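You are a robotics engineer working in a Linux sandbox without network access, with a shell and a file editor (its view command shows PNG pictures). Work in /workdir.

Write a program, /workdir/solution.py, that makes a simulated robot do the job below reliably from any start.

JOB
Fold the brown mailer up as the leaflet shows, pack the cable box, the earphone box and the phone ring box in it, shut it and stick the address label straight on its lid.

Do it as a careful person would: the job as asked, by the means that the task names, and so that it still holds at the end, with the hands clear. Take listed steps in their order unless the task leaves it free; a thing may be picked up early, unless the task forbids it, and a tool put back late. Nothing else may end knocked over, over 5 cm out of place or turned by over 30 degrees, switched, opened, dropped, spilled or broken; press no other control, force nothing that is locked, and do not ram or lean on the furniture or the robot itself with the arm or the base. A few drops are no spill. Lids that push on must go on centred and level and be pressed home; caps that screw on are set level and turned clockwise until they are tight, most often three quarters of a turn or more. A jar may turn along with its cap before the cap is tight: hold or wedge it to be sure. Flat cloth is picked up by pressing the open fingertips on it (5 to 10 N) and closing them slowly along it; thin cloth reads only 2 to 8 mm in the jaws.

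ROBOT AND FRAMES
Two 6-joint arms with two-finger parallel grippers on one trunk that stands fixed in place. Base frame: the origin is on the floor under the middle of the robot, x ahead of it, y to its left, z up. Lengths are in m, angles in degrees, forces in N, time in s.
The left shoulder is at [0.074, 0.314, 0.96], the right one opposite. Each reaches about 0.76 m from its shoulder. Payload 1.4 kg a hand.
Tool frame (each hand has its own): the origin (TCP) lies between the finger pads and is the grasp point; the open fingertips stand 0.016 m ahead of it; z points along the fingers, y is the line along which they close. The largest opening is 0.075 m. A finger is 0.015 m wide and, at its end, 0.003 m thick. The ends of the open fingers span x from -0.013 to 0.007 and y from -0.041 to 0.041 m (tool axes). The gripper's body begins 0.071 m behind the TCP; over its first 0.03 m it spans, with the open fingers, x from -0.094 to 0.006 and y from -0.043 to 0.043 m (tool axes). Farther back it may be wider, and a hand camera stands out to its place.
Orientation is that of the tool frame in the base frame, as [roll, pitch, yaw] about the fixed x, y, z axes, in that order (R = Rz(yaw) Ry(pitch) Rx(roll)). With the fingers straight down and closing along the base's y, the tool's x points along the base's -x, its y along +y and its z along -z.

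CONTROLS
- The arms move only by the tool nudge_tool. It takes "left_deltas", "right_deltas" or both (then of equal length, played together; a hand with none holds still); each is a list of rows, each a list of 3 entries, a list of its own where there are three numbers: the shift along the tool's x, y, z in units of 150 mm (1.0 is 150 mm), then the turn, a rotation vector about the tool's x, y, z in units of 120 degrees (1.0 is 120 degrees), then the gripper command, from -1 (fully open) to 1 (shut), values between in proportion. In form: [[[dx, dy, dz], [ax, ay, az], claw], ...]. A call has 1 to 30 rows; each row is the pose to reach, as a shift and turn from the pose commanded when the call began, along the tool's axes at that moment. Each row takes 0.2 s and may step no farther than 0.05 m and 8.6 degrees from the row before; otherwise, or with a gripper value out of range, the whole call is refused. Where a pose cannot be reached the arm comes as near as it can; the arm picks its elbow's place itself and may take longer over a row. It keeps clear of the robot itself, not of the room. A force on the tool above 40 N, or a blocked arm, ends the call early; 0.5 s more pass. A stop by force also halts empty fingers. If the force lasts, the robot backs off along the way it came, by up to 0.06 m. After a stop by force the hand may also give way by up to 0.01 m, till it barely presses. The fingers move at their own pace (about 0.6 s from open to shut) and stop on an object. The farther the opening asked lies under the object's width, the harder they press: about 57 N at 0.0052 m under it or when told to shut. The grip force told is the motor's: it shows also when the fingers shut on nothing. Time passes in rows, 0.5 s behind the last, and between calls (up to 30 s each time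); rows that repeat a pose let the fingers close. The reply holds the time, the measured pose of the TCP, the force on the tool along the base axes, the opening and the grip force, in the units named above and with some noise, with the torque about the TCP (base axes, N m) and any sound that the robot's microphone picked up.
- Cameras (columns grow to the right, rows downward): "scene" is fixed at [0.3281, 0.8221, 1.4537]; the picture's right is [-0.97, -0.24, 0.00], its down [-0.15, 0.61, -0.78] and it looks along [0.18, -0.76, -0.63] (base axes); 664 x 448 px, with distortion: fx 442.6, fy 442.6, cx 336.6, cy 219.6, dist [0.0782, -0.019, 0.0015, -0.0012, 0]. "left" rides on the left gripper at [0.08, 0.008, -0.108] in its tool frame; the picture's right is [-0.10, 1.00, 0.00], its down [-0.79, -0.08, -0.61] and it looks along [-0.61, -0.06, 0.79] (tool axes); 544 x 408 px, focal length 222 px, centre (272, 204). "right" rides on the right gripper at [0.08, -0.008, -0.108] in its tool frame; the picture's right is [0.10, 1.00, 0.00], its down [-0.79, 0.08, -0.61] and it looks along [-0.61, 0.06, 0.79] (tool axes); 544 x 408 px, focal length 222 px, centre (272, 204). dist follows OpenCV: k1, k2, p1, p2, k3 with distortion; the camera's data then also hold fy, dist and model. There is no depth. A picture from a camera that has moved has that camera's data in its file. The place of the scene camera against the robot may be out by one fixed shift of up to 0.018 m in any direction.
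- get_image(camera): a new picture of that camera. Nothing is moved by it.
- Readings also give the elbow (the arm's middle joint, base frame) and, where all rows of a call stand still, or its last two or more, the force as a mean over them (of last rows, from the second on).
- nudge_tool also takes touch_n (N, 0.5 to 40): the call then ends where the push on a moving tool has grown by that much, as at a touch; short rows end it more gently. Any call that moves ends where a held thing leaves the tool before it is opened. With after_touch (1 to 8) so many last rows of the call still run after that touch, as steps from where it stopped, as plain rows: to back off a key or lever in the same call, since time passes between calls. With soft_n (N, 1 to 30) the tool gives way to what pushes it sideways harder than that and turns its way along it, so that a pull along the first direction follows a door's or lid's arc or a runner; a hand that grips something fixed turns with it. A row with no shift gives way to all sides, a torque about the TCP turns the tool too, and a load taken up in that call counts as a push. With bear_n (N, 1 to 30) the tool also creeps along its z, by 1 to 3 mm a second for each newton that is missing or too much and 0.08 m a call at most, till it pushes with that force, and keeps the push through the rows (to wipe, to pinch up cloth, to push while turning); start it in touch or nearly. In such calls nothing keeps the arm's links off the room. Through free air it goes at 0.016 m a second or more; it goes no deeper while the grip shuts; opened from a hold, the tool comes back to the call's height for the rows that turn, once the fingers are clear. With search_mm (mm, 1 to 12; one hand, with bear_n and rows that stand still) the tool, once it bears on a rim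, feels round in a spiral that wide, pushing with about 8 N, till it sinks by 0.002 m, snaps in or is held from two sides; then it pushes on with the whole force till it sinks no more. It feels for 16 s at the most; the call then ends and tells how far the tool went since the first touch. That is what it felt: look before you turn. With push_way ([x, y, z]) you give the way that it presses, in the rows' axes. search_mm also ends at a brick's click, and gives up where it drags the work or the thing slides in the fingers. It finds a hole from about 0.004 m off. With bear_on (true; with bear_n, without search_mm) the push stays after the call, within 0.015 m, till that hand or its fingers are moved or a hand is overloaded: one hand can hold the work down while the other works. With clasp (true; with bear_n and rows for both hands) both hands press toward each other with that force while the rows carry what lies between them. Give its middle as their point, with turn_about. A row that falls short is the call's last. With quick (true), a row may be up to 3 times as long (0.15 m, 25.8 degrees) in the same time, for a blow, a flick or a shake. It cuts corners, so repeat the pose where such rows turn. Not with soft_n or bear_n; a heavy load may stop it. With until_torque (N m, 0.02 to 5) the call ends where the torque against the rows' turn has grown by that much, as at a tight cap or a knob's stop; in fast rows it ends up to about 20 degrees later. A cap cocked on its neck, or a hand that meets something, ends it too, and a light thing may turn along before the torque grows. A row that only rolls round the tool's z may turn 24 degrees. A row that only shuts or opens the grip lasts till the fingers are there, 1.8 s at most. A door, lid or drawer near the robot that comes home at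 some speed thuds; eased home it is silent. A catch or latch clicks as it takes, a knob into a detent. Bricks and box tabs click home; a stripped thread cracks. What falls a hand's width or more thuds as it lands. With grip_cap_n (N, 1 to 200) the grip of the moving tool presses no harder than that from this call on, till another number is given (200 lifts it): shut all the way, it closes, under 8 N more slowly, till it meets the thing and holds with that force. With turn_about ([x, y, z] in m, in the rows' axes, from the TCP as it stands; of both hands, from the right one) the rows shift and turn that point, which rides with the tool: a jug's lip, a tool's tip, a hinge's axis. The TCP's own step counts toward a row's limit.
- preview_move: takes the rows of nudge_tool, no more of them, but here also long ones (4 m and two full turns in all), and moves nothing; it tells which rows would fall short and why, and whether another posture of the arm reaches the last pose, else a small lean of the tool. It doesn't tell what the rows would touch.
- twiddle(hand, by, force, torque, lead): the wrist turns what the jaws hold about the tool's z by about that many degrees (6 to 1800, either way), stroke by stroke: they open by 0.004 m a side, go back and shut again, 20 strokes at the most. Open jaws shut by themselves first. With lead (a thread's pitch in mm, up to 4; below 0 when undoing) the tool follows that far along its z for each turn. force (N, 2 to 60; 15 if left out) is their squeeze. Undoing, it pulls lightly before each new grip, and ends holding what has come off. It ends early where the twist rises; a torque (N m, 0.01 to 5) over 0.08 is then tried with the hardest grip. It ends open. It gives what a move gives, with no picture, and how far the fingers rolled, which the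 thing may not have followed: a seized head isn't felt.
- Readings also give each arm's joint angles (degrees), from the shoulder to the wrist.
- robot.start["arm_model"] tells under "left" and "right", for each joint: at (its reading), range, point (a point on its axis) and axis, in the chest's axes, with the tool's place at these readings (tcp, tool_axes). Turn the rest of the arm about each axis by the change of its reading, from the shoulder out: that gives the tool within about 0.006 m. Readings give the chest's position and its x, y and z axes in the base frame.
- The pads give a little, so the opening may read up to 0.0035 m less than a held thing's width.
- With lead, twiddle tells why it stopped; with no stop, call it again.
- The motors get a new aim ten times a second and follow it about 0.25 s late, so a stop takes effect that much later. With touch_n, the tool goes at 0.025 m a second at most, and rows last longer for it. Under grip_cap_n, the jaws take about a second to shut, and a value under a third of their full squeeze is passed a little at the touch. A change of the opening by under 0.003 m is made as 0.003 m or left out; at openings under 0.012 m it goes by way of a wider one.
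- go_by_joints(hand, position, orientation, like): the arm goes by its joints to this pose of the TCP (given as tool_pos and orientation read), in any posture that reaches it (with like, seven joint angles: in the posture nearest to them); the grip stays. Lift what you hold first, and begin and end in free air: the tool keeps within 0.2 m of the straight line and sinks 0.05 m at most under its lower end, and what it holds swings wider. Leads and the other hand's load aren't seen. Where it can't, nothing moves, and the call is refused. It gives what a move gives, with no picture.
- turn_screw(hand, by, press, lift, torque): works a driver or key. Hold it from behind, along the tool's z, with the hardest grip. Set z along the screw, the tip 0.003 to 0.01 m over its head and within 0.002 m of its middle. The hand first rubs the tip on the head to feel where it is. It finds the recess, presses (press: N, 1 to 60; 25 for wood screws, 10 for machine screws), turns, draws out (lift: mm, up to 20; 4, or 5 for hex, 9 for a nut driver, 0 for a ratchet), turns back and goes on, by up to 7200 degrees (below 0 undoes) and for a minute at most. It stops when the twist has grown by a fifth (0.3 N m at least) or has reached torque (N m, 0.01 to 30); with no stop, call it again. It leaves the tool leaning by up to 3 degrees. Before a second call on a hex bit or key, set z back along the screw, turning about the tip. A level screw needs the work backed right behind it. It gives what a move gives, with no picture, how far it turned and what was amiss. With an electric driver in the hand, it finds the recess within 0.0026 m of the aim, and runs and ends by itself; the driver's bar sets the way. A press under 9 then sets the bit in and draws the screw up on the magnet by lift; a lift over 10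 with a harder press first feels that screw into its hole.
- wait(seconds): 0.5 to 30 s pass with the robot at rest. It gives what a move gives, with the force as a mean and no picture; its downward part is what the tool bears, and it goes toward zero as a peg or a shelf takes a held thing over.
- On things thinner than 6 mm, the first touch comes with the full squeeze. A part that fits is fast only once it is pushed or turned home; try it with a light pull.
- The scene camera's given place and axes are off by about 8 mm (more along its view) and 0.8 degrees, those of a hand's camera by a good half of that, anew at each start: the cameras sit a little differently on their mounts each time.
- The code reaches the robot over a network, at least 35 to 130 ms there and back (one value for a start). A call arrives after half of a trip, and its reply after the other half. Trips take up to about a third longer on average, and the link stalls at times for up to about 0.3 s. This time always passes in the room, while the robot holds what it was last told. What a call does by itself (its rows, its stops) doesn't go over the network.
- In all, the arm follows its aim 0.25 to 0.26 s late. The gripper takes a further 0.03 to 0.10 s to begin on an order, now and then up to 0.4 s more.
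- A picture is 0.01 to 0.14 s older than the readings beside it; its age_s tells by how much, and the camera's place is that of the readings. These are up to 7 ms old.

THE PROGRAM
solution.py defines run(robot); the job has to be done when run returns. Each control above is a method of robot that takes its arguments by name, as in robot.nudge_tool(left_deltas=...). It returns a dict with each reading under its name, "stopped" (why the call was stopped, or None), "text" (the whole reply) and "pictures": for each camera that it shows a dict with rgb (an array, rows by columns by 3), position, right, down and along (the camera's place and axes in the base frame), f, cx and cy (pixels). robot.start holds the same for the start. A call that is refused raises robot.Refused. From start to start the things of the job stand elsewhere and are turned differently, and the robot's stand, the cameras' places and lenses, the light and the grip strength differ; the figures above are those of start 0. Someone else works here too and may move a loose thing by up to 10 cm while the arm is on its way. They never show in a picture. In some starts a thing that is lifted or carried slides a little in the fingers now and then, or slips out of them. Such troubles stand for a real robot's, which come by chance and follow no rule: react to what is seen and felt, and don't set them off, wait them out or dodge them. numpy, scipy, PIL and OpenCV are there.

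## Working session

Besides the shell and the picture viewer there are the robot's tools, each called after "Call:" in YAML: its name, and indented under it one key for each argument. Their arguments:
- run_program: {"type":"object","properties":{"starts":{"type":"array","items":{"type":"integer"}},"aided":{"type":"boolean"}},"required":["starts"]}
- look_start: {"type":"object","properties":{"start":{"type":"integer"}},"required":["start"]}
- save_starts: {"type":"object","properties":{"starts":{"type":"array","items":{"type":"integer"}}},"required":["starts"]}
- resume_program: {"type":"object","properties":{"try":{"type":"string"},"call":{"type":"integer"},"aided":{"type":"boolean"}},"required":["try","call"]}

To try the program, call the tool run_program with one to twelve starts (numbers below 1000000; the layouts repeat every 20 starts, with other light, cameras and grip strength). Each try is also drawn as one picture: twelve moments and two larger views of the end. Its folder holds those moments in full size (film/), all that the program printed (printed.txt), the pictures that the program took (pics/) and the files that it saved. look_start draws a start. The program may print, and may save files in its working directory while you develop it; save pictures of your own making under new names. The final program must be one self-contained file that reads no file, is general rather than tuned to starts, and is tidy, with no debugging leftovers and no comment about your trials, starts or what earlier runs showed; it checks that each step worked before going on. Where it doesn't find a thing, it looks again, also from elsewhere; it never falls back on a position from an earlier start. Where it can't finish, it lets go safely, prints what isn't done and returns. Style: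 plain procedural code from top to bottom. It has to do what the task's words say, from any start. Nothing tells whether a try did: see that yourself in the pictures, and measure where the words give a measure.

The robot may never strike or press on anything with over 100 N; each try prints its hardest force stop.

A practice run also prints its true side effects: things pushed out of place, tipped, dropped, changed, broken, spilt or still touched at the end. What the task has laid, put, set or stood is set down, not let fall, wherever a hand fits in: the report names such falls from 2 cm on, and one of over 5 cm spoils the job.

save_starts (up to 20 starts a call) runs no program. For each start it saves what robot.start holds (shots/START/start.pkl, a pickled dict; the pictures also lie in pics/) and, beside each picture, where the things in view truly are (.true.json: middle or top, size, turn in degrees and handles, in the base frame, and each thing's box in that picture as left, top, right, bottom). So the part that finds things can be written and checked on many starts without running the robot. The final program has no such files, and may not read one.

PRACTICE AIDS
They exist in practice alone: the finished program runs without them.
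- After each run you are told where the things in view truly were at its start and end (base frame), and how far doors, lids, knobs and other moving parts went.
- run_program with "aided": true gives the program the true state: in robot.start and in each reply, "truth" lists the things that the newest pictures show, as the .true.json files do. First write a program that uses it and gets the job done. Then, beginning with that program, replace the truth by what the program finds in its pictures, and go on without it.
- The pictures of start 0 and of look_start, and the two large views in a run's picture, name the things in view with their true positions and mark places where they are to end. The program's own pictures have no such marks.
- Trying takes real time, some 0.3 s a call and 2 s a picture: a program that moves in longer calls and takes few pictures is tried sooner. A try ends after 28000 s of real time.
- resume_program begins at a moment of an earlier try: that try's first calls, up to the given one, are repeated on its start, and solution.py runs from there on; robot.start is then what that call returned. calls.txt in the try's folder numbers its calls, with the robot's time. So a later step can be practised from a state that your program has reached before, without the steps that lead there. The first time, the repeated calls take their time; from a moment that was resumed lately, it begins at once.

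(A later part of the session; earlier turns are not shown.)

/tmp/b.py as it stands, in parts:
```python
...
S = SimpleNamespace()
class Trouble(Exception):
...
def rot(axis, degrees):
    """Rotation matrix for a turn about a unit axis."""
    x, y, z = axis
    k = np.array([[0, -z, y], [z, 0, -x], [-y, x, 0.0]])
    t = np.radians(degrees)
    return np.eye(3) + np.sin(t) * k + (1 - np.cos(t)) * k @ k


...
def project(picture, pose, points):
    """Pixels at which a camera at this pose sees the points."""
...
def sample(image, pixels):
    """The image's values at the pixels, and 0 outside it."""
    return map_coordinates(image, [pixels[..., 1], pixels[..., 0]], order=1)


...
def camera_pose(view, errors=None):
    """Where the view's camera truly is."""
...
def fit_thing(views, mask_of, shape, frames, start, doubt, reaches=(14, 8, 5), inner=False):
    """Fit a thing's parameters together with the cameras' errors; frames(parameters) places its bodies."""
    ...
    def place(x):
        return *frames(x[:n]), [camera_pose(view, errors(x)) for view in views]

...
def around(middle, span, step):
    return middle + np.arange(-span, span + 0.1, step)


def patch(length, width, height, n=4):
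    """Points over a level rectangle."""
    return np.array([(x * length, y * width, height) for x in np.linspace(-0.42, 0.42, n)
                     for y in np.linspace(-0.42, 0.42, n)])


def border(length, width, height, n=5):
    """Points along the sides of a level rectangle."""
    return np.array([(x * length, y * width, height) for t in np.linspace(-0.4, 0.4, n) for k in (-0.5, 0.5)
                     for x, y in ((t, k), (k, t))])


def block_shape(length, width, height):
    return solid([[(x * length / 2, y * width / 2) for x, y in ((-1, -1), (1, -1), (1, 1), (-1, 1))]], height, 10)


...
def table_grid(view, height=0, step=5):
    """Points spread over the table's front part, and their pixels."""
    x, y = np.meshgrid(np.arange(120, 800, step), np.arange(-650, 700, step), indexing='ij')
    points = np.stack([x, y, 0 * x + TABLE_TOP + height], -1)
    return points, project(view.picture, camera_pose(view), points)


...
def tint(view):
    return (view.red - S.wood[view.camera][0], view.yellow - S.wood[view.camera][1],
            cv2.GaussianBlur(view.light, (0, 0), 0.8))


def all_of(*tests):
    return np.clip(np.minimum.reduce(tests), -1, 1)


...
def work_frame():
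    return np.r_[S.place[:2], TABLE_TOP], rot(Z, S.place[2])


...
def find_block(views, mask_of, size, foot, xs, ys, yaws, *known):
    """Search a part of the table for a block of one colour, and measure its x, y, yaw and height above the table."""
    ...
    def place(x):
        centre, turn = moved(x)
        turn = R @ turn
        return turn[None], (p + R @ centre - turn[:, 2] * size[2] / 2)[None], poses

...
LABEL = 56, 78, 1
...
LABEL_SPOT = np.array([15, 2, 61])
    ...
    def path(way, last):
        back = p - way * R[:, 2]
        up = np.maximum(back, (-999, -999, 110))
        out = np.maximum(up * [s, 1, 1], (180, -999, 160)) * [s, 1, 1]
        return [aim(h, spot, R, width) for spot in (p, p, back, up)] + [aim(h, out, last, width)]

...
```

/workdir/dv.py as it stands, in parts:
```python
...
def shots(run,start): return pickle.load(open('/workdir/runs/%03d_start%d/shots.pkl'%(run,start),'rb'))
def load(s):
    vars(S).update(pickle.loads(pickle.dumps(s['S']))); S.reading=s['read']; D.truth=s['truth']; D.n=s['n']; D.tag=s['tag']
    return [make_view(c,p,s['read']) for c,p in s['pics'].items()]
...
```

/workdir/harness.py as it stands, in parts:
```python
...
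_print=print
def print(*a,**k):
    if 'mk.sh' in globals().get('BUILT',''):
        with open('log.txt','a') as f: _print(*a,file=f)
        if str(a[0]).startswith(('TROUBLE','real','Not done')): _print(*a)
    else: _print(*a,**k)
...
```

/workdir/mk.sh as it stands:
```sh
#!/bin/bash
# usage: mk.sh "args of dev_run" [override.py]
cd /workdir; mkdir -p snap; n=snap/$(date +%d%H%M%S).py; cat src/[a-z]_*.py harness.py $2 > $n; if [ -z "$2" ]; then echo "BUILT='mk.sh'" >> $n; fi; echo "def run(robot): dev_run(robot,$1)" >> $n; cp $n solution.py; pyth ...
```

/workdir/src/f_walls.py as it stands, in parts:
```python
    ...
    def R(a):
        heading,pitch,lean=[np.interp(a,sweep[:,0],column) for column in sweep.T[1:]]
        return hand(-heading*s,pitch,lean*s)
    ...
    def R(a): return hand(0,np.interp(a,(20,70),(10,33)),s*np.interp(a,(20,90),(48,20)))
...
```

```bash
cd /workdir && cat src/h_lid.py src/i_run.py && cat dv.py
```

```text
"## Lid"
def on_lid_edge(h,z=1.5,spot=152): return on('lid',61*SIDE[h],spot,z),hand(90*SIDE[h],65)
def ready_lid():
    """Stand the box where its lid can be worked from both sides."""
    def hardest():
        aims=[('right',aim('right',(20,70,200),hand(90,45),60,fingertip(1,60)))]
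        for h,s in SIDE.items():
            p,R=on_lid_edge(h); aims+=[(h,aim(h,p-90*R[:,2],R,50)),(h,aim(h,p,hand(90*s,72),60))]
        return aims
    shift_box(clear_place((385,400),range(30,80,10),(-90,-100,-80),{},hardest))
def hold_lid(h):
    if h in S.grips: return
    s=SIDE[h]; p,R=on_lid_edge(h); go(h,aim(h,(200*s,20,140),hand(60*s,40),50),aim(h,p-88*R[:,2],R)); look()
    p,R=on_lid_edge(h); go(h,aim(h,p,R),step=15); go(h,*[aim(h,p,R,0)]*3)
    require(1.2<opening(h)<6,'the lid is not between the fingers'); note_grip(h,'lid')
def swing(h,name,finger,tip,angle,end,push,most,stride,lean=0):
    """Fold a panel of the lid; the push follows how far the finger trails or slips, and the other hand pushes back."""
    parent,point,axis,_=PANELS[name]; hinge,axis=on(parent,*point),frames_at({})[parent][0]@axis
    o=OTHER[h]; hold,hold_axes=where(o); reached,slip=angle,0; origin,frame=work_frame()
    for _ in range(20):
        angle=min(angle+stride,max(reached+2*stride,angle),end); normal=frames_at({name:angle})[name][0][:,2]
        outward=push*(lean+np.sin(np.radians(max(angle-reached-stride,0))))+.15*slip
        goal=finger(angle,push,drag=outward*np.cross(normal,axis)); p=(goal.pose[0]+goal.pose[1]@tip-origin)@frame; force=-.7*push*normal*[1,1,0]
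        move({h:[goal],o:[aim(o,hold,hold_axes,force=force,moment=np.cross(p-hold,force))]},step=12)
        (now,axes),(other,other_axes)=where(h,tip),where(o)
        wanted,got=np.cross(axis,p-hinge),np.cross(axis,hold+hold_axes@other_axes.T@(now-other)-hinge)
        lag=np.arctan2(np.cross(got,wanted)@axis,wanted@got); reached=angle-np.degrees(lag); slip=np.linalg.norm(wanted)-np.linalg.norm(got)
        push=np.clip(push+(.6 if lag>0 else .1)*lag*np.linalg.norm(wanted)**3/(wanted@compliance(h,p,axes,tip)@wanted),0,most)
        if angle==end and reached>end-15: break
    return aim(o,hold,hold_axes)
def fold_flap():
    """Break the flap's crease with a short, hard stroke, and then swing the flap over."""
    h,R,tip='right',hand(90,45),fingertip(1,60); hold_lid('left')
    def finger(a,push,away=0,drag=0): return touch(h,'flap',(20,spot),{'flap':a},R,push,60,tip,away,drag)
    go(h,aim(h,(180,20,170),hand(60,30),60,tip),aim(h,(160,78,195),R,60,tip)); look()
    for end,spot,push in[(42,246,10)]*int(S.fold['flap']<8)+[(102,244,5),(102,243,3)]:
        angle=S.fold['flap']
        if angle>55: break
        go(h,aim(h,(160,78,195),R,60,tip),finger(angle,0,16)); go(h,finger(angle+8,2),step=12); calm=swing(h,'flap',finger,tip,angle+8,end,push,16,17,.18); rest(5)
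        p=where(h,tip)[0]; move({h:[aim(h,p+step,R,60,tip) for step in((0,0,0),(25,0,22),(80,0,36))],'left':[calm]},step=12)
        go(h,aim(h,(160,50,200),R,60,tip),step=25); look({'flap':.6*end})
    require(S.fold['flap']>42,'the flap does not stay folded')
def let_go(h):
    """Release whatever part of the mailer the hand holds."""
    if h not in S.grips or S.grips[h][0]=='front': return free_wall(h)
    del S.grips[h]; s,name=SIDE[h],h+' wing'; p,R=where(h); axes=frames_at({})['lid'][0]
    if S.fold[name]<120: go(h,*[aim(h,p,R,40)]*2,aim(h,p-88*R[:,2],R),step=20)
    else: go(h,*[aim(h,p,R,25)]*2,aim(h,p+axes@[15*s,4,10],R,60),aim(h,p+axes@[72*s,42,10],R),step=10); S.fold[name]=103
def fold_wing(h):
    """Swing a wing round and pinch it against the lid; the hand keeps that hold."""
    s,name=SIDE[h],h+' wing'; tip=fingertip(s,60)
    (hold_lid if S.fold[OTHER[h]+' wing']<40 or OTHER[h] in S.grips else take_wall)(OTHER[h]); let_go(h)
    def R(a): return hand(90*s,np.interp(a,(40,120),(52,70)))
    def finger(a,push,away=0,drag=0): return touch(h,name,(112*s,158),{name:a},R(a),push,60,tip,away,drag)
    go(h,aim(h,(170*s,75,135),R(0),60,tip)); look(); angle=S.fold[name]
    go(h,finger(angle,0,12)); calm=swing(h,name,finger,tip,angle,135,3.5,10,23); p,axes=on_lid_edge(h,3,164 if h=='left' else 152)
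    move({h:[aim(h,p-s*width/6*X,axes,width) for width in(45,30,30,18,18,0,0,0)],OTHER[h]:[calm]},step=10)
    require(3.2<opening(h)<8,'the %s is not pinched against the lid'%name); S.fold[name]=175; note_grip(h,'lid'); look()
def tuck_lid():
    """Bring the lid down with the wings inside the walls, and push the flap in behind the front wall."""
    h,o='left','right'; let_go(o); p,R=where(h); hinge=on('lid',0,109.3); angle=S.fold['lid']; pusher=hand(58,62)
    def lid(a,push=0):
        turn=rot(X,a-angle); q=hinge+turn@(p-hinge); force=-.8*push*Y
        moment=min(a/20,1)*250*X+np.cross(hinge-q,-5*Z)*X+np.cross(on('flap',0,240,fold={'lid':a,'flap':112})-q,force)
        return aim(h,q,turn@R,force=force-5*Z,moment=moment)
    def flap(a,bend,push,away=0): return touch(o,'flap',(0,np.interp(a,(52,67),(246,234))),{'lid':a,'flap':bend},pusher,push,away=away)
    def margins(place):
        work_at(*place)
        return [slack(h,*goal.command) for goal in(lid(51),lid(67),lid(67,6.5))]
    start=S.place; goal=np.array(best([(max(405,start[0]),start[1],yaw) for yaw in range(-122,-80,3)],margins)); S.box_place=goal; path=[]
    for a in(5,15,25,35,44,51): work_at(*start+(goal-start)*a/51); path.append(lid(a))
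    go(h,*path,step=10); S.fold['lid']=51; go(o,aim(o,(150,-80,140),hand(70,40),0),aim(o,(35,-85,125),pusher)); go(o,flap(51,S.fold['flap'],0,10),step=12)
    for a,bend,push in((51,75,2),(51,88,4.5),(51,100,5.5),(51,110,6),(52,120,6),(56,120,6),(60,120,6.5),(64,118,6.5),(67,115,6.5)):
        move({h:[lid(a,push)],o:[flap(a,bend,push)]},step=6)
    move({h:[lid(67)],o:[flap(67,100,0,14)]},step=6); go(o,aim(o,(20,-60,125),hand(65,55)),step=12); look({'lid':67,'flap':102},{'flap':64})
    require(S.fold['flap']>82,'the flap is not behind the front wall')
def shut_lid():
    h,o,R='right','left',hand(70,45)
    def lid(a,push,away=0,drag=0): return touch(h,'lid',(5,190),{'lid':a},R,push,away=away,drag=drag)
    if o in S.grips:
        tuck_lid(); go(h,lid(S.fold['lid'],0,20),lid(S.fold['lid'],3.5,drag=X),step=12)
        p,axes=where(o); p=p-8*frames_at({})['lid'][0][:,2]; del S.grips[o]; S.fold['left wing']=103
        go(o,*[aim(o,p,axes,30)]*2,aim(o,p-25*axes[:,2],axes),aim(o,(-115,-5,98),rot(X,50)@hand(-90,55)),step=8); go(o,aim(o,(-170,-5,120),hand(-80,35)))
        look({'lid':72,'flap':100},{'lid':52,'flap':60})
    else: go(h,aim(h,(120,-20,170),R,0),lid(S.fold['lid'],0,20))
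    require(S.fold['lid']>60 and S.fold['flap']>80,'the flap is not behind the front wall')
    for a,push in((74,4),(80,4.5),(86,5),(90,7),(90,12)): go(h,lid(max(a,S.fold['lid']),push),step=6)
    rest(3); go(h,lid(90,0),aim(h,where(h)[0]+[30,0,80],R),step=10); rest(5); look({'lid':90,'flap':90},{'lid':70},{'lid':52,'flap':60})
    require(is_shut(),'the lid does not stay shut')
"## Label"
LABEL=(56,78,1)
"# The fingers' place on the label, and the label's place on the lid."
LABEL_GRIP=np.array([6,-30,0])
LABEL_SPOT=np.array([15,2,61])
def flat_grip(tilt,roll=0):
    """Orientation of a hand that pinches a level sheet from the front right; a roll raises its camera."""
    z=rot(Z,130)@rot(Y,tilt)@X; x=unit(np.cross(Z,z))
    return np.array([x,np.cross(z,x),z]).T@rot(Z,roll)
def has_label(): return opening('right')>.04
def take_label():
    h,back='right',rot(Z,-50)@X; found=locate('label',h,find_label).x; p=LABEL_GRIP+77*Z
    for _ in range(3):
        work_at(*found[:3]); go(h,aim(h,p+45*back+70*Z,hand(40,25),50,PAD),step=35)
        result=find_block(pictures(h,'scene'),label_mask,LABEL,74,around(found[0],108,9),around(found[1],108,9),around(-90,30,15),found)
        dbg(judge_thing('label',result))
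        require(result.good,'the label was not seen from close by'); adopt(result); moved=np.linalg.norm(result.x-found)>12; found=result.x
        if not moved: break
    def margins(slant): return room(h,aim(h,p+34*back,flat_grip(*slant),50,PAD),50)[:2]+[42-slant[0]-slant[1]/2]
    work_at(*found[:3]); R=flat_grip(*best(itertools.product((22,26,30,34),(0,10,20)),margins))
    go(h,aim(h,p+38*back+10*Z,R,50,PAD),step=35); trim=settle(h,p+34*back,R,50,PAD)
    go(h,aim(h,p+trim,R,50,PAD),step=10); go(h,*[aim(h,p+trim,R,width,PAD) for width in(30,15,0,0)])
    way=[aim(h,p+up,R,0,PAD) for up in(0*Z,12*Z,(0,-15,35),(0,-30,80))]; go(h,way[1],step=4); go(h,*way[2:],step=12)
    require(has_label(),'the label is not between the fingers'); S.way_back[h]=way[::-1]
def lay_label():
    """Bring the label down on the lid, hold it there with the other hand and draw the fingers out."""
    h,o,finger='right','left',hand(-90,43); p=LABEL_SPOT+LABEL_GRIP; flat=flat_grip(0)
    def margins(tilt): return [min(room(h,aim(h,p+step,rot(Z,-5)@flat_grip(tilt),0,PAD),14)[:2]) for step in((0,0,6),(0,0,55),(80,-5,70))]+[112-3*tilt]
    tilt=best(range(14,34,2),margins)
    move({h:[aim(h,p+step,flat_grip(tilt),0,PAD) for step in((110,0,110),(0,0,55))],o:[aim(o,(-110,10,130),finger,0)]}); look()
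    require(has_label(),'the label slipped out'); middle,axes=held_block(h,pictures('scene'),label_mask,LABEL,PAD-LABEL_GRIP@flat,flat.T)
    "# From so far away, only a clear turn in the fingers can be told. A slanting label also turns as it falls flat."
    if angle_between(axes,flat.T)<5: axes=flat.T
    turn=rot(Z,-tilt**2/130)@(flat@axes).T; R,back=turn@flat_grip(tilt),turn@rot(Z,-50)@X; p=LABEL_SPOT+turn@flat@(PAD-middle)
    dbg(print('   tilt',tilt))
    for height in(30,21,14,8): trim=settle(h,p+height*Z-back*(height-8)/8,R,0,PAD)
    spot=LABEL_SPOT+[-12,20,0]; p=p+trim+14*Z; go(o,aim(o,spot+15*Z,finger),step=25); go(o,aim(o,spot,finger,force=-6*Z),step=4)
    S.way_back.clear(); S.labelled=True; go(h,*[aim(h,p,R,14,PAD)]*2); go(h,aim(h,p+32*back+3*Z,R,14,PAD),step=4)
    go(h,aim(h,p+32*back+[60,20,50],R,14,PAD),step=20); go(o,aim(o,spot+12*Z,finger),step=8)
def stick_label():
    o,finger,home='left',hand(-90,43),S.place
    if not S.labelled:
        try:
            if not(S.way_back and has_label()): S.way_back.clear(); take_label()
        finally: work_at(*home)
        lay_label()
    for x,y in((15,25),(15,0),(-15,-5),(-15,-28),(15,-28)):
        spot=LABEL_SPOT+[x,y,0]; go(o,aim(o,spot+12*Z,finger,0),step=20); go(o,aim(o,spot,finger,force=-5*Z),aim(o,spot+12*Z,finger),step=6)
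    park('right'); go(o,aim(o,(-60,0,140),finger),step=25); look(); origin,frame=work_frame(); wanted=np.r_[(origin+frame@LABEL_SPOT)[:2],S.place[2],59]
    result=fit_thing(pictures(*CAMERAS),label_mask,block_shape(*LABEL),standing,wanted,[5,5,5,1],(18,10,6))
    dbg(print('   label off',(result.x-wanted).round(),result.found,result.missed))
    require(result.good and(abs(result.x-wanted)<(15,15,8,5)).all(),'the label does not lie straight on the lid')
    require(is_shut(),'the lid does not stay shut'); park(*HANDS)
"## The job"
STEPS=[(calibrate,),(survey,),(square_up,),(lift_flap,),(push_flap,),(fold_back,),(fold_front,),(press_walls,),*[(step,h) for h in HANDS for step in(fold_ears,crease_side,roll_side)],(ready_box,),*[(pack,name) for name in ITEMS],(ready_lid,),(fold_flap,),(fold_wing,'right'),(fold_wing,'left'),(shut_lid,),(stick_label,)]
def begin(robot):
    vars(S).update(robot=robot,reading=robot.start,aims={},clicked=False,grips={},locked={},load=None,way_back={},labelled=False,tried=set(),stirred={},worked=set(),guesses=[],flat_place=None,box_place=None,fold=dict.fromkeys(FOLDS,0),mounts={},wood={},obstacles={})
    S.errors={camera:np.zeros(6) for camera in CAMERAS}; S.usual=np.zeros(18); S.doubt=np.diag(np.r_[[1.2]*12,[8]*3,[.7]*3]**2); work_at(0,0,0)
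    for h in HANDS: stand_still(h)
def back_away(h):
    """Draw a hand back along its fingers and up; a box in the left hand stays in it."""
    s=SIDE[h]; p,R=where(h); width=S.aims[h].width if opening(h)<1 or h=='left' and S.load else min(opening(h)+14,75)
    def path(way,last):
        back=p-way*R[:,2]; up=np.maximum(back,(-999,-999,110)); out=np.maximum(up*[s,1,1],(180,-999,160))*[s,1,1]
        return [aim(h,spot,R,width) for spot in(p,p,back,up)]+[aim(h,out,last,width)]
    def margins(option): return [min(room(h,goal,width)[:2]) for goal in path(*option)]+[5+option[0]/10-(option[1] is not R)]
    go(h,*path(*best(itertools.product((60,40,20,0),(R,hand(45*s,30))),margins)),step=20)
def withdraw():
    """Let go of the mailer and take both hands away from it."""
    for h in HANDS[::-1]:
        try:
            let_go(h)
            if where(h)[0][2]<200 or abs(where(h)[0][0])<180: back_away(h)
        except Trouble as trouble: print('The %s hand did not get clear: %s.'%(h,trouble))
    park(*HANDS)
    dbg(print('   sync',*[(S.aims[h].command[0]-read_pose(h,S.reading)[0]).round() for h in HANDS]))
def attempt(step,*arguments):
    """Do a step; where it does not work, stand back, see how things are and try again."""
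    S.worked=set()
    for tries in range(1,4):
        try:
            if tries>1:
                withdraw()
                if S.place.any(): look(lost=True)
            put_back()
            return step(*arguments)
        except Trouble as trouble:
            print('%s, try %d: %s.'%(step.__name__,tries,trouble))
            dbg(snag(trouble))
    raise Trouble('%s did not work'%step.__name__)
def give_up():
    """Put back what is in the hands and stand clear."""
    try:
        withdraw()
        for h,way in S.way_back.items():
            go(h,*way,step=15); width=min(opening(h)+14,75)
            go(h,*[SimpleNamespace(**vars(goal)|{'width':width}) for goal in(way[-1],*way[::-1])],step=15); park(h)
    except Trouble as trouble: print('The hands did not get clear: %s.'%trouble)
def run(robot):
    begin(robot)
    for k,step in enumerate(STEPS):
        try: attempt(*step)
        except Trouble:
            give_up(); print('Not done:',', '.join(' '.join([job.__name__.replace('_',' '),*parts]) for job,*parts in STEPS[k:]))
            return
    print('The mailer is folded, packed, shut and labelled.')
import sys,glob,pickle,json,time,os
for _f in sorted(glob.glob('/workdir/src/[a-z]_*.py'))+['/workdir/harness.py']: exec(compile(open(_f).read(),_f,'exec'))
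def shots(run,start): return pickle.load(open('/workdir/runs/%03d_start%d/shots.pkl'%(run,start),'rb'))
def load(s):
    vars(S).update(pickle.loads(pickle.dumps(s['S']))); S.reading=s['read']; D.truth=s['truth']; D.n=s['n']; D.tag=s['tag']
    return [make_view(c,p,s['read']) for c,p in s['pics'].items()]
def bgr(p): return (255*(p['rgb'][...,::-1]/255.)**.7).astype(np.uint8).copy()
def overlay(views,scale=1,masks=None):
    clues,found,d=S.clues; i=0; out=[]
    for v,c in zip(views,clues):
        im=cv2.resize(bgr(v.picture) if masks is None else cv2.cvtColor(((masks(v)+1)*100).astype(np.uint8),8),None,fx=2,fy=2)
        for k in range(len(c.seen)):
            p=(c.centre[k]+d[i]*c.normal[k]+.5)*2-.5; e=c.normal[k][::-1]*[1,-1]*4
            cv2.line(im,tuple(((p-e)*16).astype(int)),tuple(((p+e)*16).astype(int)),((0,255,0) if c.outline[k] else (255,255,0)) if found[i] else ((0,0,255) if c.outline[k] else (255,0,255)),1,cv2.LINE_AA,4); i+=1
        if v.camera=='scene' and len(c.seen): im=cv2.resize(cv2.getRectSubPix(im,(544,408),tuple(2*c.centre.mean(0))),None,fx=2,fy=2)
        out.append(cv2.resize(im,(int(544*scale),int(408*scale)),interpolation=cv2.INTER_AREA))
    return out
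def save(I,n=3):
    while len(I)%n and len(I)>n: I.append(I[0]*0)
    cv2.imwrite('/workdir/v/a.png',np.vstack([np.hstack(I[i:i+n]) for i in range(0,len(I),n)]))
def replay(s):
    """repeat a saved look"""
    global pictures
    views=load(s); old=pictures; pictures=lambda *c:views
    try: look(s['args'].get('expected',{}),*s['args'].get('others',()))
    except Trouble as e: print(e)
    pictures=old
    return views
```

```bash
cd /workdir && cat src/g_pack.py src/e_hold.py && grep -n "label_mask" src/*
```

```text
"## Packing"
"# Each box: its colour, its size, whether it is taken by its ends, how far ahead of the fingers its middle is, its place in the mailer and the hand's pitch there."
ITEMS={'cable box':(blue_mask,(80,40,16),False,0,(-38,8),34),'earphone box':(white_mask,(62,42,17),True,7,(23,28),42),'phone ring box':(orange_mask,(50,40,16),True,3,(23,-11),24)}
def ready_box():
    """Stand the box where it can be packed, far enough from the tray for the hand to work there."""
    def hardest(): return [('left',aim('left',(23,y,8),hand(0,pitch),width)) for y,pitch,width in((-14,28,56),(12,42,68))]+[('left',wall_grip('left',50,back)) for back in(0,75)]
    centres,axes,halves=S.obstacles['tray']
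    shift_box(clear_place((385,400),range(-80,80,10),(-90,-100,-110),{},hardest,(centres,axes,halves+[70,70,250])))
def pick(name):
    """Take a box with the left hand; returns its middle and its axes in the tool frame."""
    h='left'; mask,size,ends,ahead,_,wanted=ITEMS[name]; width=size[not ends]; card=mailer_points()
    found=locate(name,h,lambda views:find_block(views,mask,size,4,range(190,700,9),range(0,620,9),range(0,180,15))).x
    def margins(option):
        work_at(*found[:2],option[0]); R=hand(0,option[1])
        aims=[aim(h,p+up,R) for up in(0*Z,30*Z-50*R[:,2],90*Z-50*R[:,2])]
        return [min(*room(h,goal,width+20)[:2],point_gap(card,arm_blocks(h,*goal.pose,width+20))) for goal in aims]+[60-2*abs(option[1]-wanted)]
    for _ in range(4):
        p=np.array([0,-ahead,found[3]+6])
        yaw,pitch=best([(found[2]+turn-90*ends,pitch) for turn in(-90,90) for pitch in range(wanted-20,38,5)],margins)
        work_at(*found[:2],yaw); R=hand(0,pitch); high=aim(h,p+30*Z-50*R[:,2],R,min(width+24,75))
        go(h,high,step=40); go(h,aim(h,p+30*Z,R),step=20)
        result=find_block(pictures(h,'scene'),mask,size,4,around(found[0],108,9),around(found[1],108,9),range(0,180,15),found)
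        dbg(judge_thing(name,result))
        require(result.good or result.found>max(11,result.missed),'the %s was not seen from close by'%name); adopt(result)
        change=result.x-found; change[2]=(change[2]+90)%180-90; found=found+change
        if np.linalg.norm(change[:3])<10: break
        go(h,high)
    work_at(*found[:2],yaw+change[2]); p[2]=found[3]+6; trim=settle(h,p+20*Z,R); go(h,aim(h,p+trim*[1,1,0],R),step=8)
    go(h,*[aim(h,p+trim*[1,1,0],R,0)]*2,grip_cap_n=12); tool,axes=where(h,0*Z)
    require(abs(opening(h)-width+1)<4,'the %s is not between the fingers'%name)
    way=[aim(h,p+up,R) for up in(0*Z,30*Z,80*Z-40*R[:,2])]; S.way_back[h]=way[::-1]; go(h,*way[1:],step=25)
    return ((found[3]+size[2]/2)*Z-tool)@axes*[1,0,1],axes.T@rot(Z,90*(not ends))
def pack(name):
    h='left'; mask,size,ends,_,(x,y),pitch=ITEMS[name]; width=size[not ends]; home=S.place
    if not S.load or opening(h)<width-6:
        S.load=None; S.way_back.clear()
        if name in S.tried and is_packed(name): return
        S.tried.add(name)
        try: S.load=pick(name)
        finally: work_at(*home)
    R=hand(0,pitch,-4*np.sign(x)*(y>0)); side=aim(h,(-230,-30,130),hand(0,20))
    go(h,side,aim(h,(x,-30,125),R),step=40); require(opening(h)>width-6,'the %s slipped out'%name); look()
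    middle,axes=held_block(h,pictures(h),mask,size,*S.load); p=np.array([x,y,4+abs(R@axes)[2]@size/2])
    go(h,aim(h,p+70*Z-10*Y,R,tip=middle),step=20); go(h,*[aim(h,p+step,R,tip=middle) for step in((0,-10,17),(0,-2,3),(0,0,0))],step=10)
    require(opening(h)>width-6,'the %s slipped out'%name); S.load=None; S.way_back.clear()
    go(h,*[aim(h,p+step,R,width+6,middle) for step in((0,0,0),(0,0,0),(0,0,20),(0,-30-y,110))],step=20,grip_cap_n=200); look()
    require(is_packed(name),'the %s does not lie in its place'%name); go(h,side,step=40)
def is_packed(name):
    mask,size,ends,_,spot,_=ITEMS[name]; origin,frame=work_frame(); wanted=np.r_[(origin+frame@[*spot,0])[:2],S.place[2]+90*(not ends),3]
    result=fit_thing(pictures('left','scene'),mask,block_shape(*size),standing,wanted,[5,5,6,1],(18,10,6))
    dbg(judge_thing(name,result))
    return result.found>=8 and(abs(result.x-wanted)<(12,12,20,6)).all()
"## Touching and holding the mailer"
def frames_at(fold): return panel_frames(S.fold|fold)
def on(name,x,y,z=1.5,fold={}):
    """A point of a panel, given as it lies in the flat mailer."""
    R,t=frames_at(fold)[name]
    return R@(x,y,z)+t
def touch(h,name,spot,fold,R,push,width=0,tip=TIP,away=0,drag=0,face=1):
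    """The aim that lays a finger against a panel's outside (or inside, face -1) at the given folds, and pushes."""
    S.stirred|=fold; axes,origin=frames_at(fold)[name]; out=-face*axes[:,2]; p=axes@(*spot,0)+origin+np.arange(50)[:,None]*out
    fingers=np.vstack([(FINGER+width/2*Y)*[1,k,1] for k in(-1,1) if k*tip[1]>=0]); local=(p[:,None]+(fingers-tip)@R.T-origin)@axes
    free=np.argmin(((face*(local[...,2]-1.5)>-1.5)&(outside(local,name)<0)).any(1))
    return aim(h,p[free]+away*out,R,width,tip,drag-push*out)
def pin(h,spots,push,pull,path,folds,twist=0,high=90,headings=(0,45,90)):
    """Press the card to the table at a spot (x, y, opening) that is clear of the other hand's path and of the folds to come."""
    s=SIDE[h]; others=[arm_blocks(OTHER[h],*goal.command,0) for goal in path if slack(OTHER[h],*goal.command)>-20]; force=(*pull,-push)
    options=[(np.array([x,y,3.]),hand(heading*s,pitch),width) for x,y,width in spots for heading in headings for pitch in(5,10,15,25,35)]
    p,R,width=best(options,lambda o:room(h,aim(h,o[0],o[1],force=force),o[2],others,folds)+[o[2]-47])
    go(h,aim(h,p+high*Z-50*R[:,2]*[1,1,0],R,width),aim(h,p+12*Z,R),step=40); go(h,aim(h,p,R,force=-3*Z),step=4)
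    go(h,aim(h,where(h)[0],R,force=force,moment=twist*Z),step=12)
def unpin(h):
    p,R=where(h); go(h,aim(h,p+3*Z,R),aim(h,p+80*Z-50*R[:,2]*[1,1,0],R),step=25)
def note_grip(h,name):
    """Remember how the hand sits on the panel that it holds."""
    (p,R),(axes,origin)=where(h,PAD),frames_at({})[name]; S.grips[h]=name,(p-origin)@axes,axes.T@R
def holding(h,fold={},force=(0,0,0),moment=(0,0,0)):
    """The aim that keeps the hand's hold on its panel at the given folds."""
    S.stirred|={name:fold[name] for name in fold if name not in('up','roll')}; name,p,R=S.grips[h]; axes,origin=frames_at(fold)[name]
    return aim(h,axes@p+origin,axes@R,None,PAD,force,moment)
def wall_grip(h,width,back=0,fold={}):
    """The aim at which a hand takes the front wall near its own end."""
    s=SIDE[h]; z=rot(Z,38*s)@Y; x=-s*np.cross(Z,z); R=frames_at(fold)['front'][0]@np.array([x,np.cross(z,x),z]).T
    return aim(h,on('front',50*s,-96,1.5,fold)-back*R[:,2],R,width,PAD)
def take_wall(h):
    """Pinch the front wall; where it leans far out, the closing fingers draw it up."""
    if h in S.grips: return
    lean=max(69-S.fold['front']-S.fold['rock'],0); width=min(50+lean,75)
    go(h,wall_grip(h,width,70,{'front':S.fold['front']+lean}),step=25); look(); S.fold['front']+=lean
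    go(h,wall_grip(h,width,55),wall_grip(h,width),step=25); go(h,*[wall_grip(h,0)]*3,grip_cap_n=200)
    require(1.2<opening(h)<5,'the front wall is not between the fingers')
    axes,origin=frames_at({})['front']; p,R=wall_grip(h,0).pose; base,frame=work_frame()
    S.grips[h]='front',((p+R@PAD-base)@frame-origin)@axes,(frame@axes).T@R
def free_wall(h):
    if h in S.grips:
        del S.grips[h]; p,R=where(h); go(h,*[aim(h,p,R,40)]*2,aim(h,p-75*R[:,2],R),step=20)
        if not S.grips and not S.locked: S.fold['front']=S.stirred['front']=55
src/b_see.py:210:def label_mask(view):
src/d_look.py:71:def find_label(views): return find_block(views,label_mask,LABEL,74,range(280,620,9),range(-560,-180,9),around(-90,30,15))
src/h_lid.py:104:        result=find_block(pictures(h,'scene'),label_mask,LABEL,74,around(found[0],108,9),around(found[1],108,9),around(-90,30,15),found)
src/h_lid.py:120:    require(has_label(),'the label slipped out'); middle,axes=held_block(h,pictures('scene'),label_mask,LABEL,PAD-LABEL_GRIP@flat,flat.T)
src/h_lid.py:139:    result=fit_thing(pictures(*CAMERAS),label_mask,block_shape(*LABEL),standing,wanted,[5,5,5,1],(18,10,6))
```

```bash
cd /workdir && cat harness.py | head -80 && ls -d runs/1[01]*_start* | tr '\n' ' ' && ls runs/112_start305
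```

```text
# development hooks: truth comparison, saving of state and pictures
import glob,pickle,os,sys,time,traceback
np.set_printoptions(precision=1,suppress=True,linewidth=200)
D=SimpleNamespace(n=0,truth={},shots=[],step=0,key=None,tag='')
TRUE={'front wall':'front','back wall':'back','lid':'lid','tuck flap':'flap'}
for _h in HANDS:
    for _a,_b in(('front ear','front ear'),('back ear','back ear'),('outer wall','outer'),('wall top','top'),('inner wall','inner'),('lid wing','wing')): TRUE[_h+' '+_a]=_h+' '+_b
_print=print
def print(*a,**k):
    if 'mk.sh' in globals().get('BUILT',''):
        with open('log.txt','a') as f: _print(*a,file=f)
        if str(a[0]).startswith(('TROUBLE','real','Not done')): _print(*a)
    else: _print(*a,**k)
def short(n): return n if ' ' not in n else ''.join(w[0] for w in n.split())
def dbg(*a): pass
def audit(*a): pass
def note(name,r):
    D.n+=1
    if name in('nudge_tool','wait'):
        f=sys._getframe(2)
        while f.f_code.co_name in('go','move','rest','settle','_rest'): f=f.f_back
        T=getattr(D,'trace',None)
        if T is None: T=D.trace=open('trace.txt','w',1)
        try: _print(D.n,'%s:%d'%(f.f_code.co_name,f.f_lineno),*['%s %s F%s w%.1f'%(h[0],where(h)[0].round().astype(int),(np.array(r[h+'_ft_force'])@work_frame()[1]).round().astype(int),opening(h)) for h in HANDS],file=T)
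        except Exception: pass
    if r.get('heard'): print('   heard',r['heard'])
    if r.get('stopped'): print('   stop',r['stopped'][:70])
    new={TRUE.get(t['name'][13:],t['name']):dict(t,t=D.n) for t in r.get('truth',[])}; D.truth.update(new)
    if 'brown mailer' in new and new['brown mailer']['tilt']<2:
        b=new['brown mailer']
        for n,kids,e in(('back',('lid','left back ear','right back ear'),Y),('front',('left front ear','right front ear'),-Y),('left outer',('left top',),-X),('right outer',('right top',),X)):
            k=next((k for k in kids if k in new),None)
            if n not in new and k:
                p=(np.array(new[k]['pivot'])-b['centre'])@rot(Z,b['yaw'])*1000; D.truth[n]=dict(t=D.n,now=(np.degrees(np.arctan2(p[2],p@e-(51.5 if e[1] else 88.3)))+90)%360-90)
def state(): return pickle.loads(pickle.dumps({k:v for k,v in vars(S).items() if k not in('robot','clues','reading')}))
def keep(views):
    f=sys._getframe(2); chain=[]
    while f and f.f_code.co_name not in('run','attempt') and len(chain)<3: chain.append(f.f_code.co_name); f=f.f_back
    D.tag='<'.join(chain)
    D.shots.append(dict(tag=D.tag,n=D.n,pics={v.camera:v.picture for v in views},read={k:v for k,v in S.reading.items() if k not in('pictures','truth','text')},truth=dict(D.truth),S=state(),args={k:v for k,v in sys._getframe(2).f_locals.items() if k in('expected','others')}))
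def true_place(T):
    b=T['brown mailer']; pose=np.r_[np.array(b['centre'][:2])*1000,b['yaw']]
    if b['tilt']>30: pose[:2]+=(rot(Z,b['yaw'])@Y)[:2]*51.5*(np.cos(np.radians(b['tilt']))-1)
    return pose,b['tilt']
def verdict(result,T,n):
    out=['%d/%d'%(result.found,result.missed)]; fold=dict(zip(FOLDS,result.x[3:]))
    if 'brown mailer' not in T: return out+[result.x[:3].round(),*['%s=%.0f'%(short(k),v) for k,v in fold.items() if abs(v)>8]]
    pose,tilt=true_place(T); out+=[pose.round().astype(int),'e',(result.x[:3]-pose).round().astype(int)]
    if tilt>1: out.append('tilt=%.0f(%+.0f)'%(tilt,fold['rock']-tilt))
    for k in HINGES:
        if k in T and T[k]['t']>n-4:
            d=fold[k]-T[k]['now']; old=D.__dict__.setdefault('shown',{})
            o=old.get(k,(0,0))
            if abs(d-o[1])>(12 if k[-3:] in('top','ner') else 5) or abs(T[k]['now']-o[0])>5: out.append('%s=%.0f(%+.0f)'%(short(k),T[k]['now'],d)); old[k]=T[k]['now'],d
    return out
def judge(result,views):
    v=verdict(result,D.truth,D.n); key=np.r_[v[1],v[3]] if len(v)>3 and isinstance(v[2],str) and v[2]=='e' else None; last=getattr(D,'last',None)
    if key is None or last is None or len(v)>4 or abs(key-last).max()>4 or not result.good or result.missed>.15*result.found: print(' ',len(D.shots)-1,D.tag[5:].split('<')[0],*v,'' if result.good else 'BAD'); D.last=key
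def judge_thing(name,result):
    t=D.truth.get({'label':'address label','mailer':'brown mailer'}.get(name,name)); x=result.x[:3]
    e=x-[t['centre'][0]*1000,t['centre'][1]*1000,t['yaw']] if t else 0*x; e[2]=(e[2]+90)%180-90
    print(' ',len(D.shots)-1,name,'%d/%d'%(result.found,result.missed),result.x[:4].round().astype(int),*(['e',e.round().astype(int),'tilt',t['tilt']] if t else []),'' if result.good else 'BAD')
def judge_held(name,result): print(' ',len(D.shots)-1,'held',name,'%d/%d'%(result.found,result.missed),result.x)
def peek(tag=''):
    views=pictures('scene'); T=D.truth
    if 'brown mailer' in T:
        pose,tilt=true_place(T); print('   peek',len(D.shots)-1,tag,pose.round().astype(int),'z%.0f tilt %.0f'%(T['brown mailer']['centre'][2]*1000,tilt),*['%s=%.0f'%(short(k),T[k]['now']) for k in HINGES if k in T and T[k]['t']==D.n and abs(T[k]['now']-S.fold[k])>11])
_rest=rest
def rest(t):
    _rest(t)
    if t>=4 and 'brown mailer' in D.truth: peek(sys._getframe(1).f_code.co_name)
def snag(e): print('   snag',['%s:%d'%(f.name,f.lineno) for f in traceback.extract_tb(e.__traceback__)][1:5]); peek('snag')
def checkpoint(k,name):
    call('wait',seconds=.5); D.step=k; print('== %d %s call %d t %.0f'%(k,name,D.n,S.reading['clock']))
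    pickle.dump((state(),D.n,k,D.truth),open('/workdir/st/n_%.2f_%.0f_%.0f.pkl'%(S.reading['clock'],*1000*np.array(S.reading['chest position'][:2])),'wb'))
def restore(robot):
    begin(robot); note('start',robot.start); D.n=0
    if robot.start['clock']<.4: return 0
    def off(f): 
        a=pickle.load(open(f,'rb'))[0]['aims']
runs/100_start35 runs/101_start22 runs/101_start24 runs/101_start25 runs/101_start27 runs/101_start29 runs/101_start31 runs/101_start32 runs/101_start33 runs/101_start34 runs/101_start36 runs/101_start37 runs/101_start39 runs/102_start100 runs/102_start101 runs/102_start103 runs/102_start104 runs/102_start105 runs/102_start106 runs/102_start108 runs/102_start110 runs/102_start114 runs/102_start115 runs/102_start117 runs/102_start118 runs/103_start103 runs/103_start114 runs/103_start200 runs/103_start202 runs/103_start207 runs/103_start209 runs/103_start211 runs/103_start212 runs/103_start213 runs/103_start215 runs/103_start216 runs/103_start219 runs/104_start207 runs/105_start207 runs/106_start207 runs/107_start207 runs/108_start207 runs/109_start207 runs/110_start209 runs/111_start209 runs/112_start200 runs/112_start207 runs/112_start209 runs/112_start216 runs/112_start301 runs/112_start304 runs/112_start305 runs/112_start306 runs/112_start308 runs/112_start310 runs/112_start317 runs/112_start318 calls.txt
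film
film.png
log.txt
pics
printed.txt
shots.pkl
solution.py
trace.txt
```

```bash
cd /workdir && cat > k13.py <<'EOF'
from dv import *
# brightness of the label, of what lies round it, and of the wood
for d in sorted(glob.glob('runs/101_*')+glob.glob('runs/103_*')+glob.glob('runs/112_*')):
    if not os.path.exists(d+'/shots.pkl'): continue
    sh=pickle.load(open(d+'/shots.pkl','rb')); out=[d[5:]]
    for i,s in enumerate(sh):
        if 'label' not in s['tag'] or s['tag'].startswith('look'): continue
        views=load(s); t=s['truth'].get('address label')
        if not t: continue
        c=np.array(t['centre'])*1000; R=rot(Z,t['yaw'])
        row=[]
        for v in views:
            pose=camera_pose(v); red,yellow,light=tint(v); light=cv2.morphologyEx(light,cv2.MORPH_CLOSE,np.ones((3,3)))
            px=project(v.picture,pose,patch(56,78,0,12)@R.T+c); a=sample(light,px)
            px=project(v.picture,pose,border(56+16,78+16,0,12)@R.T+c); b=sample(light,px); by=sample(yellow,px)
            pixels=table_grid(v)[1]; r_,y_,l_=[sample(im,pixels).ravel() for im in(v.red-S.wood[v.camera][0],v.yellow-S.wood[v.camera][1],v.light)]
            w=(abs(r_)<.03)&(abs(y_)<.05)&(l_>3.5)
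            row.append('%s L%.2f b%.2f w%.2f'%(v.camera[0],np.percentile(a,70),np.percentile(b[by<-.15],70) if (by<-.15).any() else 0,np.median(l_[w]) if w.any() else 0))
        out.append('\n     %d %s: %s'%(i,s['tag'][:10],' | '.join(row)))
    print(*out)
EOF
python3 k13.py | cut -c1-130 | awk 'NR<=400' | grep -v lay_label | head -170
```

```text
101_start22 
     92 locate<tak: r L5.27 b4.21 w4.64 | s L5.24 b5.23 w4.60 
     93 take_label: r L5.29 b4.70 w4.61 | s L5.24 b5.23 w4.59 
     97 stick_labe: l L5.13 b5.02 w4.63 | r L5.15 b3.55 w4.62 | s L5.05 b4.72 w4.55
101_start24
101_start25
101_start27 
     87 locate<tak: r L5.17 b4.09 w4.50 | s L5.23 b4.31 w4.60 
     88 take_label: r L5.12 b4.08 w4.39 | s L5.20 b4.30 w4.59 
     92 stick_labe: l L5.37 b5.00 w4.81 | r L5.04 b3.37 w4.54 | s L5.17 b4.93 w4.60
101_start29 
     89 locate<tak: r L5.20 b4.17 w4.59 | s L4.96 b4.07 w4.55 
     90 take_label: r L5.24 b4.65 w4.57 | s L5.14 b4.87 w4.55 
     94 stick_labe: l L5.35 b5.23 w4.79 | r L5.06 b4.63 w4.58 | s L5.05 b4.82 w4.57
101_start31 
     88 locate<tak: r L5.12 b4.13 w4.74 | s L3.76 b3.77 w4.55 
     89 take_label: r L5.34 b4.88 w4.87 | s L3.74 b4.06 w4.54 
     93 stick_labe: l L5.15 b4.92 w4.63 | r L5.31 b5.30 w4.78 | s L5.07 b4.79 w4.54
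101_start32 
     94 locate<tak: r L5.43 b4.61 w4.85 | s L3.84 b3.92 w4.49 
     95 take_label: r L5.47 b4.52 w4.94 | s L5.06 b4.15 w4.50 
     99 stick_labe: l L5.41 b5.46 w4.87 | r L5.39 b5.41 w4.90 | s L5.01 b5.09 w4.49
101_start33 
     92 locate<tak: r L5.21 b4.10 w4.58 | s L5.06 b5.12 w4.50 
     93 take_label: r L5.29 b4.24 w4.63 | s L5.04 b4.07 w4.50 
     97 stick_labe: l L5.15 b5.15 w4.55 | r L5.11 b3.57 w4.60 | s L5.06 b4.71 w4.50
101_start34 
     90 locate<tak: r L5.39 b4.40 w4.65 | s L4.26 b4.67 w4.63 
     91 take_label: r L5.42 b4.56 w4.64 | s L5.35 b5.05 w4.63 
     92 take_label: r L5.42 b5.15 w4.66 | s L5.31 b4.94 w4.63 
     96 stick_labe: l L5.39 b5.18 w4.83 | r L5.20 b5.14 w4.69 | s L5.22 b5.13 w4.64
101_start36 
     95 locate<tak: r L4.97 b3.86 w4.58 | s L4.75 b4.65 w4.44 
     96 take_label: r L4.99 b4.50 w4.58 | s L4.79 b4.69 w4.44 
     100 stick_labe: l L5.00 b4.52 w4.29 | r L5.15 b4.81 w4.56 | s L5.00 b4.71 w4.42
101_start37 
     91 locate<tak: r L4.95 b3.81 w4.34 | s L4.75 b4.80 w4.53 
     92 take_label: r L4.98 b3.92 w4.37 | s L4.75 b4.81 w4.54 
     96 stick_labe: l L4.94 b4.80 w4.37 | r L4.91 b4.01 w4.34 | s L5.03 b4.91 w4.52
101_start39 
     93 locate<tak: r L5.25 b4.44 w4.64 | s L4.95 b4.74 w4.42 
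     94 take_label: r L5.24 b4.79 w4.60 | s L4.98 b4.75 w4.42 
     98 stick_labe: l L5.20 b5.21 w4.69 | r L5.09 b4.55 w4.54 | s L4.95 b4.90 w4.42
103_start103 
     92 locate<tak: r L5.17 b4.59 w4.61 | s L4.90 b4.53 w4.43 
     93 take_label: r L5.19 b4.81 w4.60 | s L4.95 b4.55 w4.43 
     97 stick_labe: l L5.02 b4.89 w4.53 | r L5.07 b4.62 w4.59 | s L4.57 b3.47 w4.42
103_start114 
     89 locate<tak: r L5.25 b4.18 w4.57 | s L4.02 b4.04 w4.45 
     90 take_label: r L5.26 b4.36 w4.51 | s L5.12 b4.80 w4.45 
     94 stick_labe: l L5.07 b5.19 w4.61 | r L5.15 b5.18 w4.63 | s L5.00 b4.98 w4.45
103_start200 
     92 locate<tak: r L5.27 b4.38 w4.67 | s L5.26 b4.44 w4.72 
     93 take_label: r L5.28 b4.24 w4.64 | s L5.25 b4.45 w4.72 
     97 stick_labe: l L5.09 b4.69 w4.67 | r L5.01 b4.72 w4.60 | s L5.05 b4.11 w4.68
103_start202 
     90 locate<tak: r L5.12 b4.06 w4.59 | s L4.98 b4.11 w4.56 
     91 take_label: r L5.16 b4.05 w4.63 | s L5.01 b4.01 w4.55 
     95 stick_labe: l L5.09 b4.91 w4.39 | r L5.14 b0.00 w4.54 | s L5.12 b0.00 w4.56
103_start207
103_start209
103_start211 
     87 locate<tak: r L5.44 b4.38 w4.87 | s L5.10 b4.69 w4.49 
     88 take_label: r L5.36 b4.81 w4.73 | s L5.08 b4.69 w4.49 
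     92 stick_labe: l L5.26 b5.06 w4.85 | r L5.15 b5.08 w4.72 | s L4.93 b4.65 w4.50
103_start212 
     94 locate<tak: r L5.27 b4.18 w4.70 | s L5.00 b4.21 w4.50 
     95 take_label: r L5.34 b4.30 w4.74 | s L5.05 b4.26 w4.50 
     99 stick_labe: l L5.35 b5.42 w4.80 | r L5.22 b5.23 w4.65 | s L5.07 b4.95 w4.49
103_start213 
     93 locate<tak: r L5.24 b4.15 w4.58 | s L5.10 b4.73 w4.61 
     94 take_label: r L5.22 b4.25 w4.58 | s L5.10 b4.74 w4.61 
     98 stick_labe: l L5.23 b5.16 w4.64 | r L5.21 b3.72 w4.67 | s L5.10 b4.94 w4.61
103_start215 
     95 locate<tak: r L5.44 b4.33 w4.57 | s L3.99 b4.15 w4.40 
     96 take_label: r L5.24 b4.29 w4.52 | s L5.19 b4.38 w4.43 
     100 stick_labe: l L5.32 b5.31 w4.72 | r L5.08 b5.03 w4.49 | s L4.98 b4.85 w4.43
103_start216 
     93 locate<tak: r L5.15 b4.03 w4.58 | s L4.09 b4.06 w4.47 
     94 take_label: r L5.18 b4.66 w4.58 | s L4.04 b4.92 w4.47 
     95 take_label: r L5.16 b4.99 w4.59 | s L3.78 b4.84 w4.47 
     99 stick_labe: l L5.20 b4.74 w4.66 | r L4.99 b4.95 w4.48 | s L4.97 b4.87 w4.48
103_start219 
     88 locate<tak: r L5.16 b4.45 w4.60 | s L5.02 b4.89 w4.51 
     89 take_label: r L5.31 b4.98 w4.70 | s L5.04 b4.90 w4.51 
     93 stick_labe: l L5.31 b4.98 w4.62 | r L5.26 b5.09 w4.63 | s L5.14 b5.04 w4.51
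112_start200 
     91 locate<tak: r L5.26 b4.36 w4.65 | s L5.25 b4.49 w4.72 
     92 take_label: r L5.30 b4.26 w4.65 | s L5.25 b4.46 w4.72 
     96 stick_labe: l L5.16 b4.75 w4.71 | r L5.12 b4.77 w4.70 | s L5.05 b3.91 w4.68
112_start207 
     87 locate<tak: r L5.18 b4.09 w4.56 | s L4.93 b4.04 w4.45 
     88 take_label: r L5.15 b4.10 w4.62 | s L4.92 b3.98 w4.45 
     92 stick_labe: l L5.18 b4.70 w4.35 | r L5.27 b4.94 w4.54 | s L5.14 b4.75 w4.43
112_start209 
     87 locate<tak: r L5.33 b4.27 w4.57 | s L5.45 b5.45 w4.67 
     88 take_label: r L5.37 b4.64 w4.62 | s L5.42 b4.48 w4.69 
     92 stick_labe: l L5.27 b5.00 w4.80 | r L5.06 b4.76 w4.55 | s L5.24 b4.92 w4.68
112_start216 
     93 locate<tak: r L5.06 b3.98 w4.51 | s L4.34 b4.04 w4.47 
     94 take_label: r L5.14 b4.52 w4.56 | s L3.79 b4.75 w4.47 
     98 stick_labe: l L5.23 b5.00 w4.67 | r L5.05 b4.98 w4.53 | s L4.99 b4.89 w4.48
112_start301 
     91 locate<tak: r L5.12 b4.05 w4.56 | s L5.08 b4.27 w4.70 
     92 take_label: r L5.12 b4.79 w4.62 | s L5.10 b4.29 w4.70 
     96 stick_labe: l L5.31 b5.14 w4.74 | r L5.06 b3.52 w4.61 | s L5.15 b5.03 w4.69
112_start304 
     90 locate<tak: r L5.12 b4.95 w4.58 | s L3.83 b3.73 w4.37 
     91 take_label: r L5.14 b4.80 w4.55 | s L4.85 b4.60 w4.38 
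     95 stick_labe: l L5.23 b5.13 w4.40 | r L5.28 b5.00 w4.47 | s L5.08 b4.96 w4.38
112_start305 
     91 locate<tak: r L5.50 b4.42 w4.90 | s L5.21 b4.32 w4.66 
     92 take_label: r L5.51 b4.51 w4.88 | s L3.97 b3.99 w4.66 
     95 locate<tak: r L5.51 b4.51 w4.94 | s L5.20 b4.31 w4.66 
     96 take_label: r L5.50 b4.94 w4.88 | s L3.98 b3.99 w4.66 
     99 locate<tak: r L5.53 b4.54 w4.99 | s L5.20 b4.31 w4.66 
     100 take_label: r L5.50 b4.85 w4.88 | s L3.97 b3.99 w4.66
112_start306 
     89 locate<tak: r L5.15 b4.10 w4.52 | s L5.04 b4.35 w4.46 
     90 take_label: r L5.20 b4.13 w4.54 | s L5.08 b4.36 w4.46 
     94 stick_labe: l L5.44 b5.04 w4.74 | r L5.22 b3.59 w4.55 | s L5.04 b3.93 w4.47
112_start308 
     87 locate<tak: r L4.43 b3.95 w4.50 | s L4.92 b4.75 w4.41 
     88 take_label: r L4.96 b3.97 w4.57 | s L4.89 b4.74 w4.42 
     92 stick_labe: l L5.16 b5.23 w4.47 | r L4.98 b5.11 w4.38 | s L4.97 b5.07 w4.41
112_start310 
     100 locate<tak: r L5.23 b4.09 w4.64 | s L5.18 b4.17 w4.62 
     101 take_label: r L5.22 b4.13 w4.62 | s L3.78 b4.03 w4.61 
     105 stick_labe: l L5.15 b4.80 w4.69 | r L5.04 b4.01 w4.54 | s L4.46 b4.42 w4.58
112_start317
112_start318 
     95 locate<tak: r L5.25 b4.94 w4.73 | s L4.96 b4.57 w4.51 
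     96 take_label: r L5.22 b4.96 w4.66 | s L5.04 b4.81 w4.51 
     100 stick_labe: l L5.13 b5.16 w4.52 | r L5.28 b5.27 w4.68 | s L5.11 b5.11 w4.51
```

```bash
cd /workdir && cat > k14.py <<'EOF'
from dv import *
from multiprocessing import Pool
def mk(off):
    def f(view):
        red,yellow,light=tint(view); level=4.45 if off is None else np.median(np.r_[4.6,light[(abs(red)<.03)&(abs(yellow)<.05)&(light>3.5)]])+off
        return all_of((-.15-yellow)/.06,(cv2.morphologyEx(light,cv2.MORPH_CLOSE,np.ones((3,3)))-level)/.2)
    return f
def job(d):
    sh=pickle.load(open(d+'/shots.pkl','rb')); out=[]
    for i,s in enumerate(sh):
        if 'label' not in s['tag'] or s['tag'].startswith('look'): continue
        t=s['truth'].get('address label')
        if not t or s['tag'].startswith('lay'): continue
        row=[]
        for off in(None,-.15,0,.15):
            views=load(s); m=mk(off)
            if s['tag'].startswith('locate'): res=find_block(views,m,LABEL,74,range(280,620,9),range(-560,-180,9),around(-90,30,15))
            elif s['tag'].startswith('take'):
                found=np.r_[S.place,75]; res=find_block(views,m,LABEL,74,around(found[0],108,9),around(found[1],108,9),around(-90,30,15),found)
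            else:
                origin,frame=work_frame(); wanted=np.r_[(origin+frame@LABEL_SPOT)[:2],S.place[2],59]
                res=fit_thing(views,m,block_shape(*LABEL),standing,wanted,[5,5,5,1],(18,10,6))
            e=res.x[:3]-[t['centre'][0]*1000,t['centre'][1]*1000,t['yaw']]; e[2]=(e[2]+90)%180-90
            row.append('%2d/%2d%s%4.0f%4.0f%3.0f'%(res.found,res.missed,' ' if res.good else '!',*e))
        out.append('%s %3d %s: %s'%(d[5:],i,s['tag'][:4],' | '.join(row)))
    return out
ds=[d for d in sorted(glob.glob('runs/101_*')+glob.glob('runs/103_*')+glob.glob('runs/112_*')) if os.path.exists(d+'/shots.pkl')]
with Pool(4) as p:
    for o in p.map(job,ds):
        for l in o: _print(l)
EOF
nproc; time python3 k14.py
```

```text
2Traceback (most recent call last):
  File "/workdir/k14.py", line 30, in <module>
    for l in o: _print(l)
                ^^^^^^
NameError: name '_print' is not defined. Did you mean: 'print'?

real	0m53.172s
user	1m39.086s
sys	0m3.320s
```

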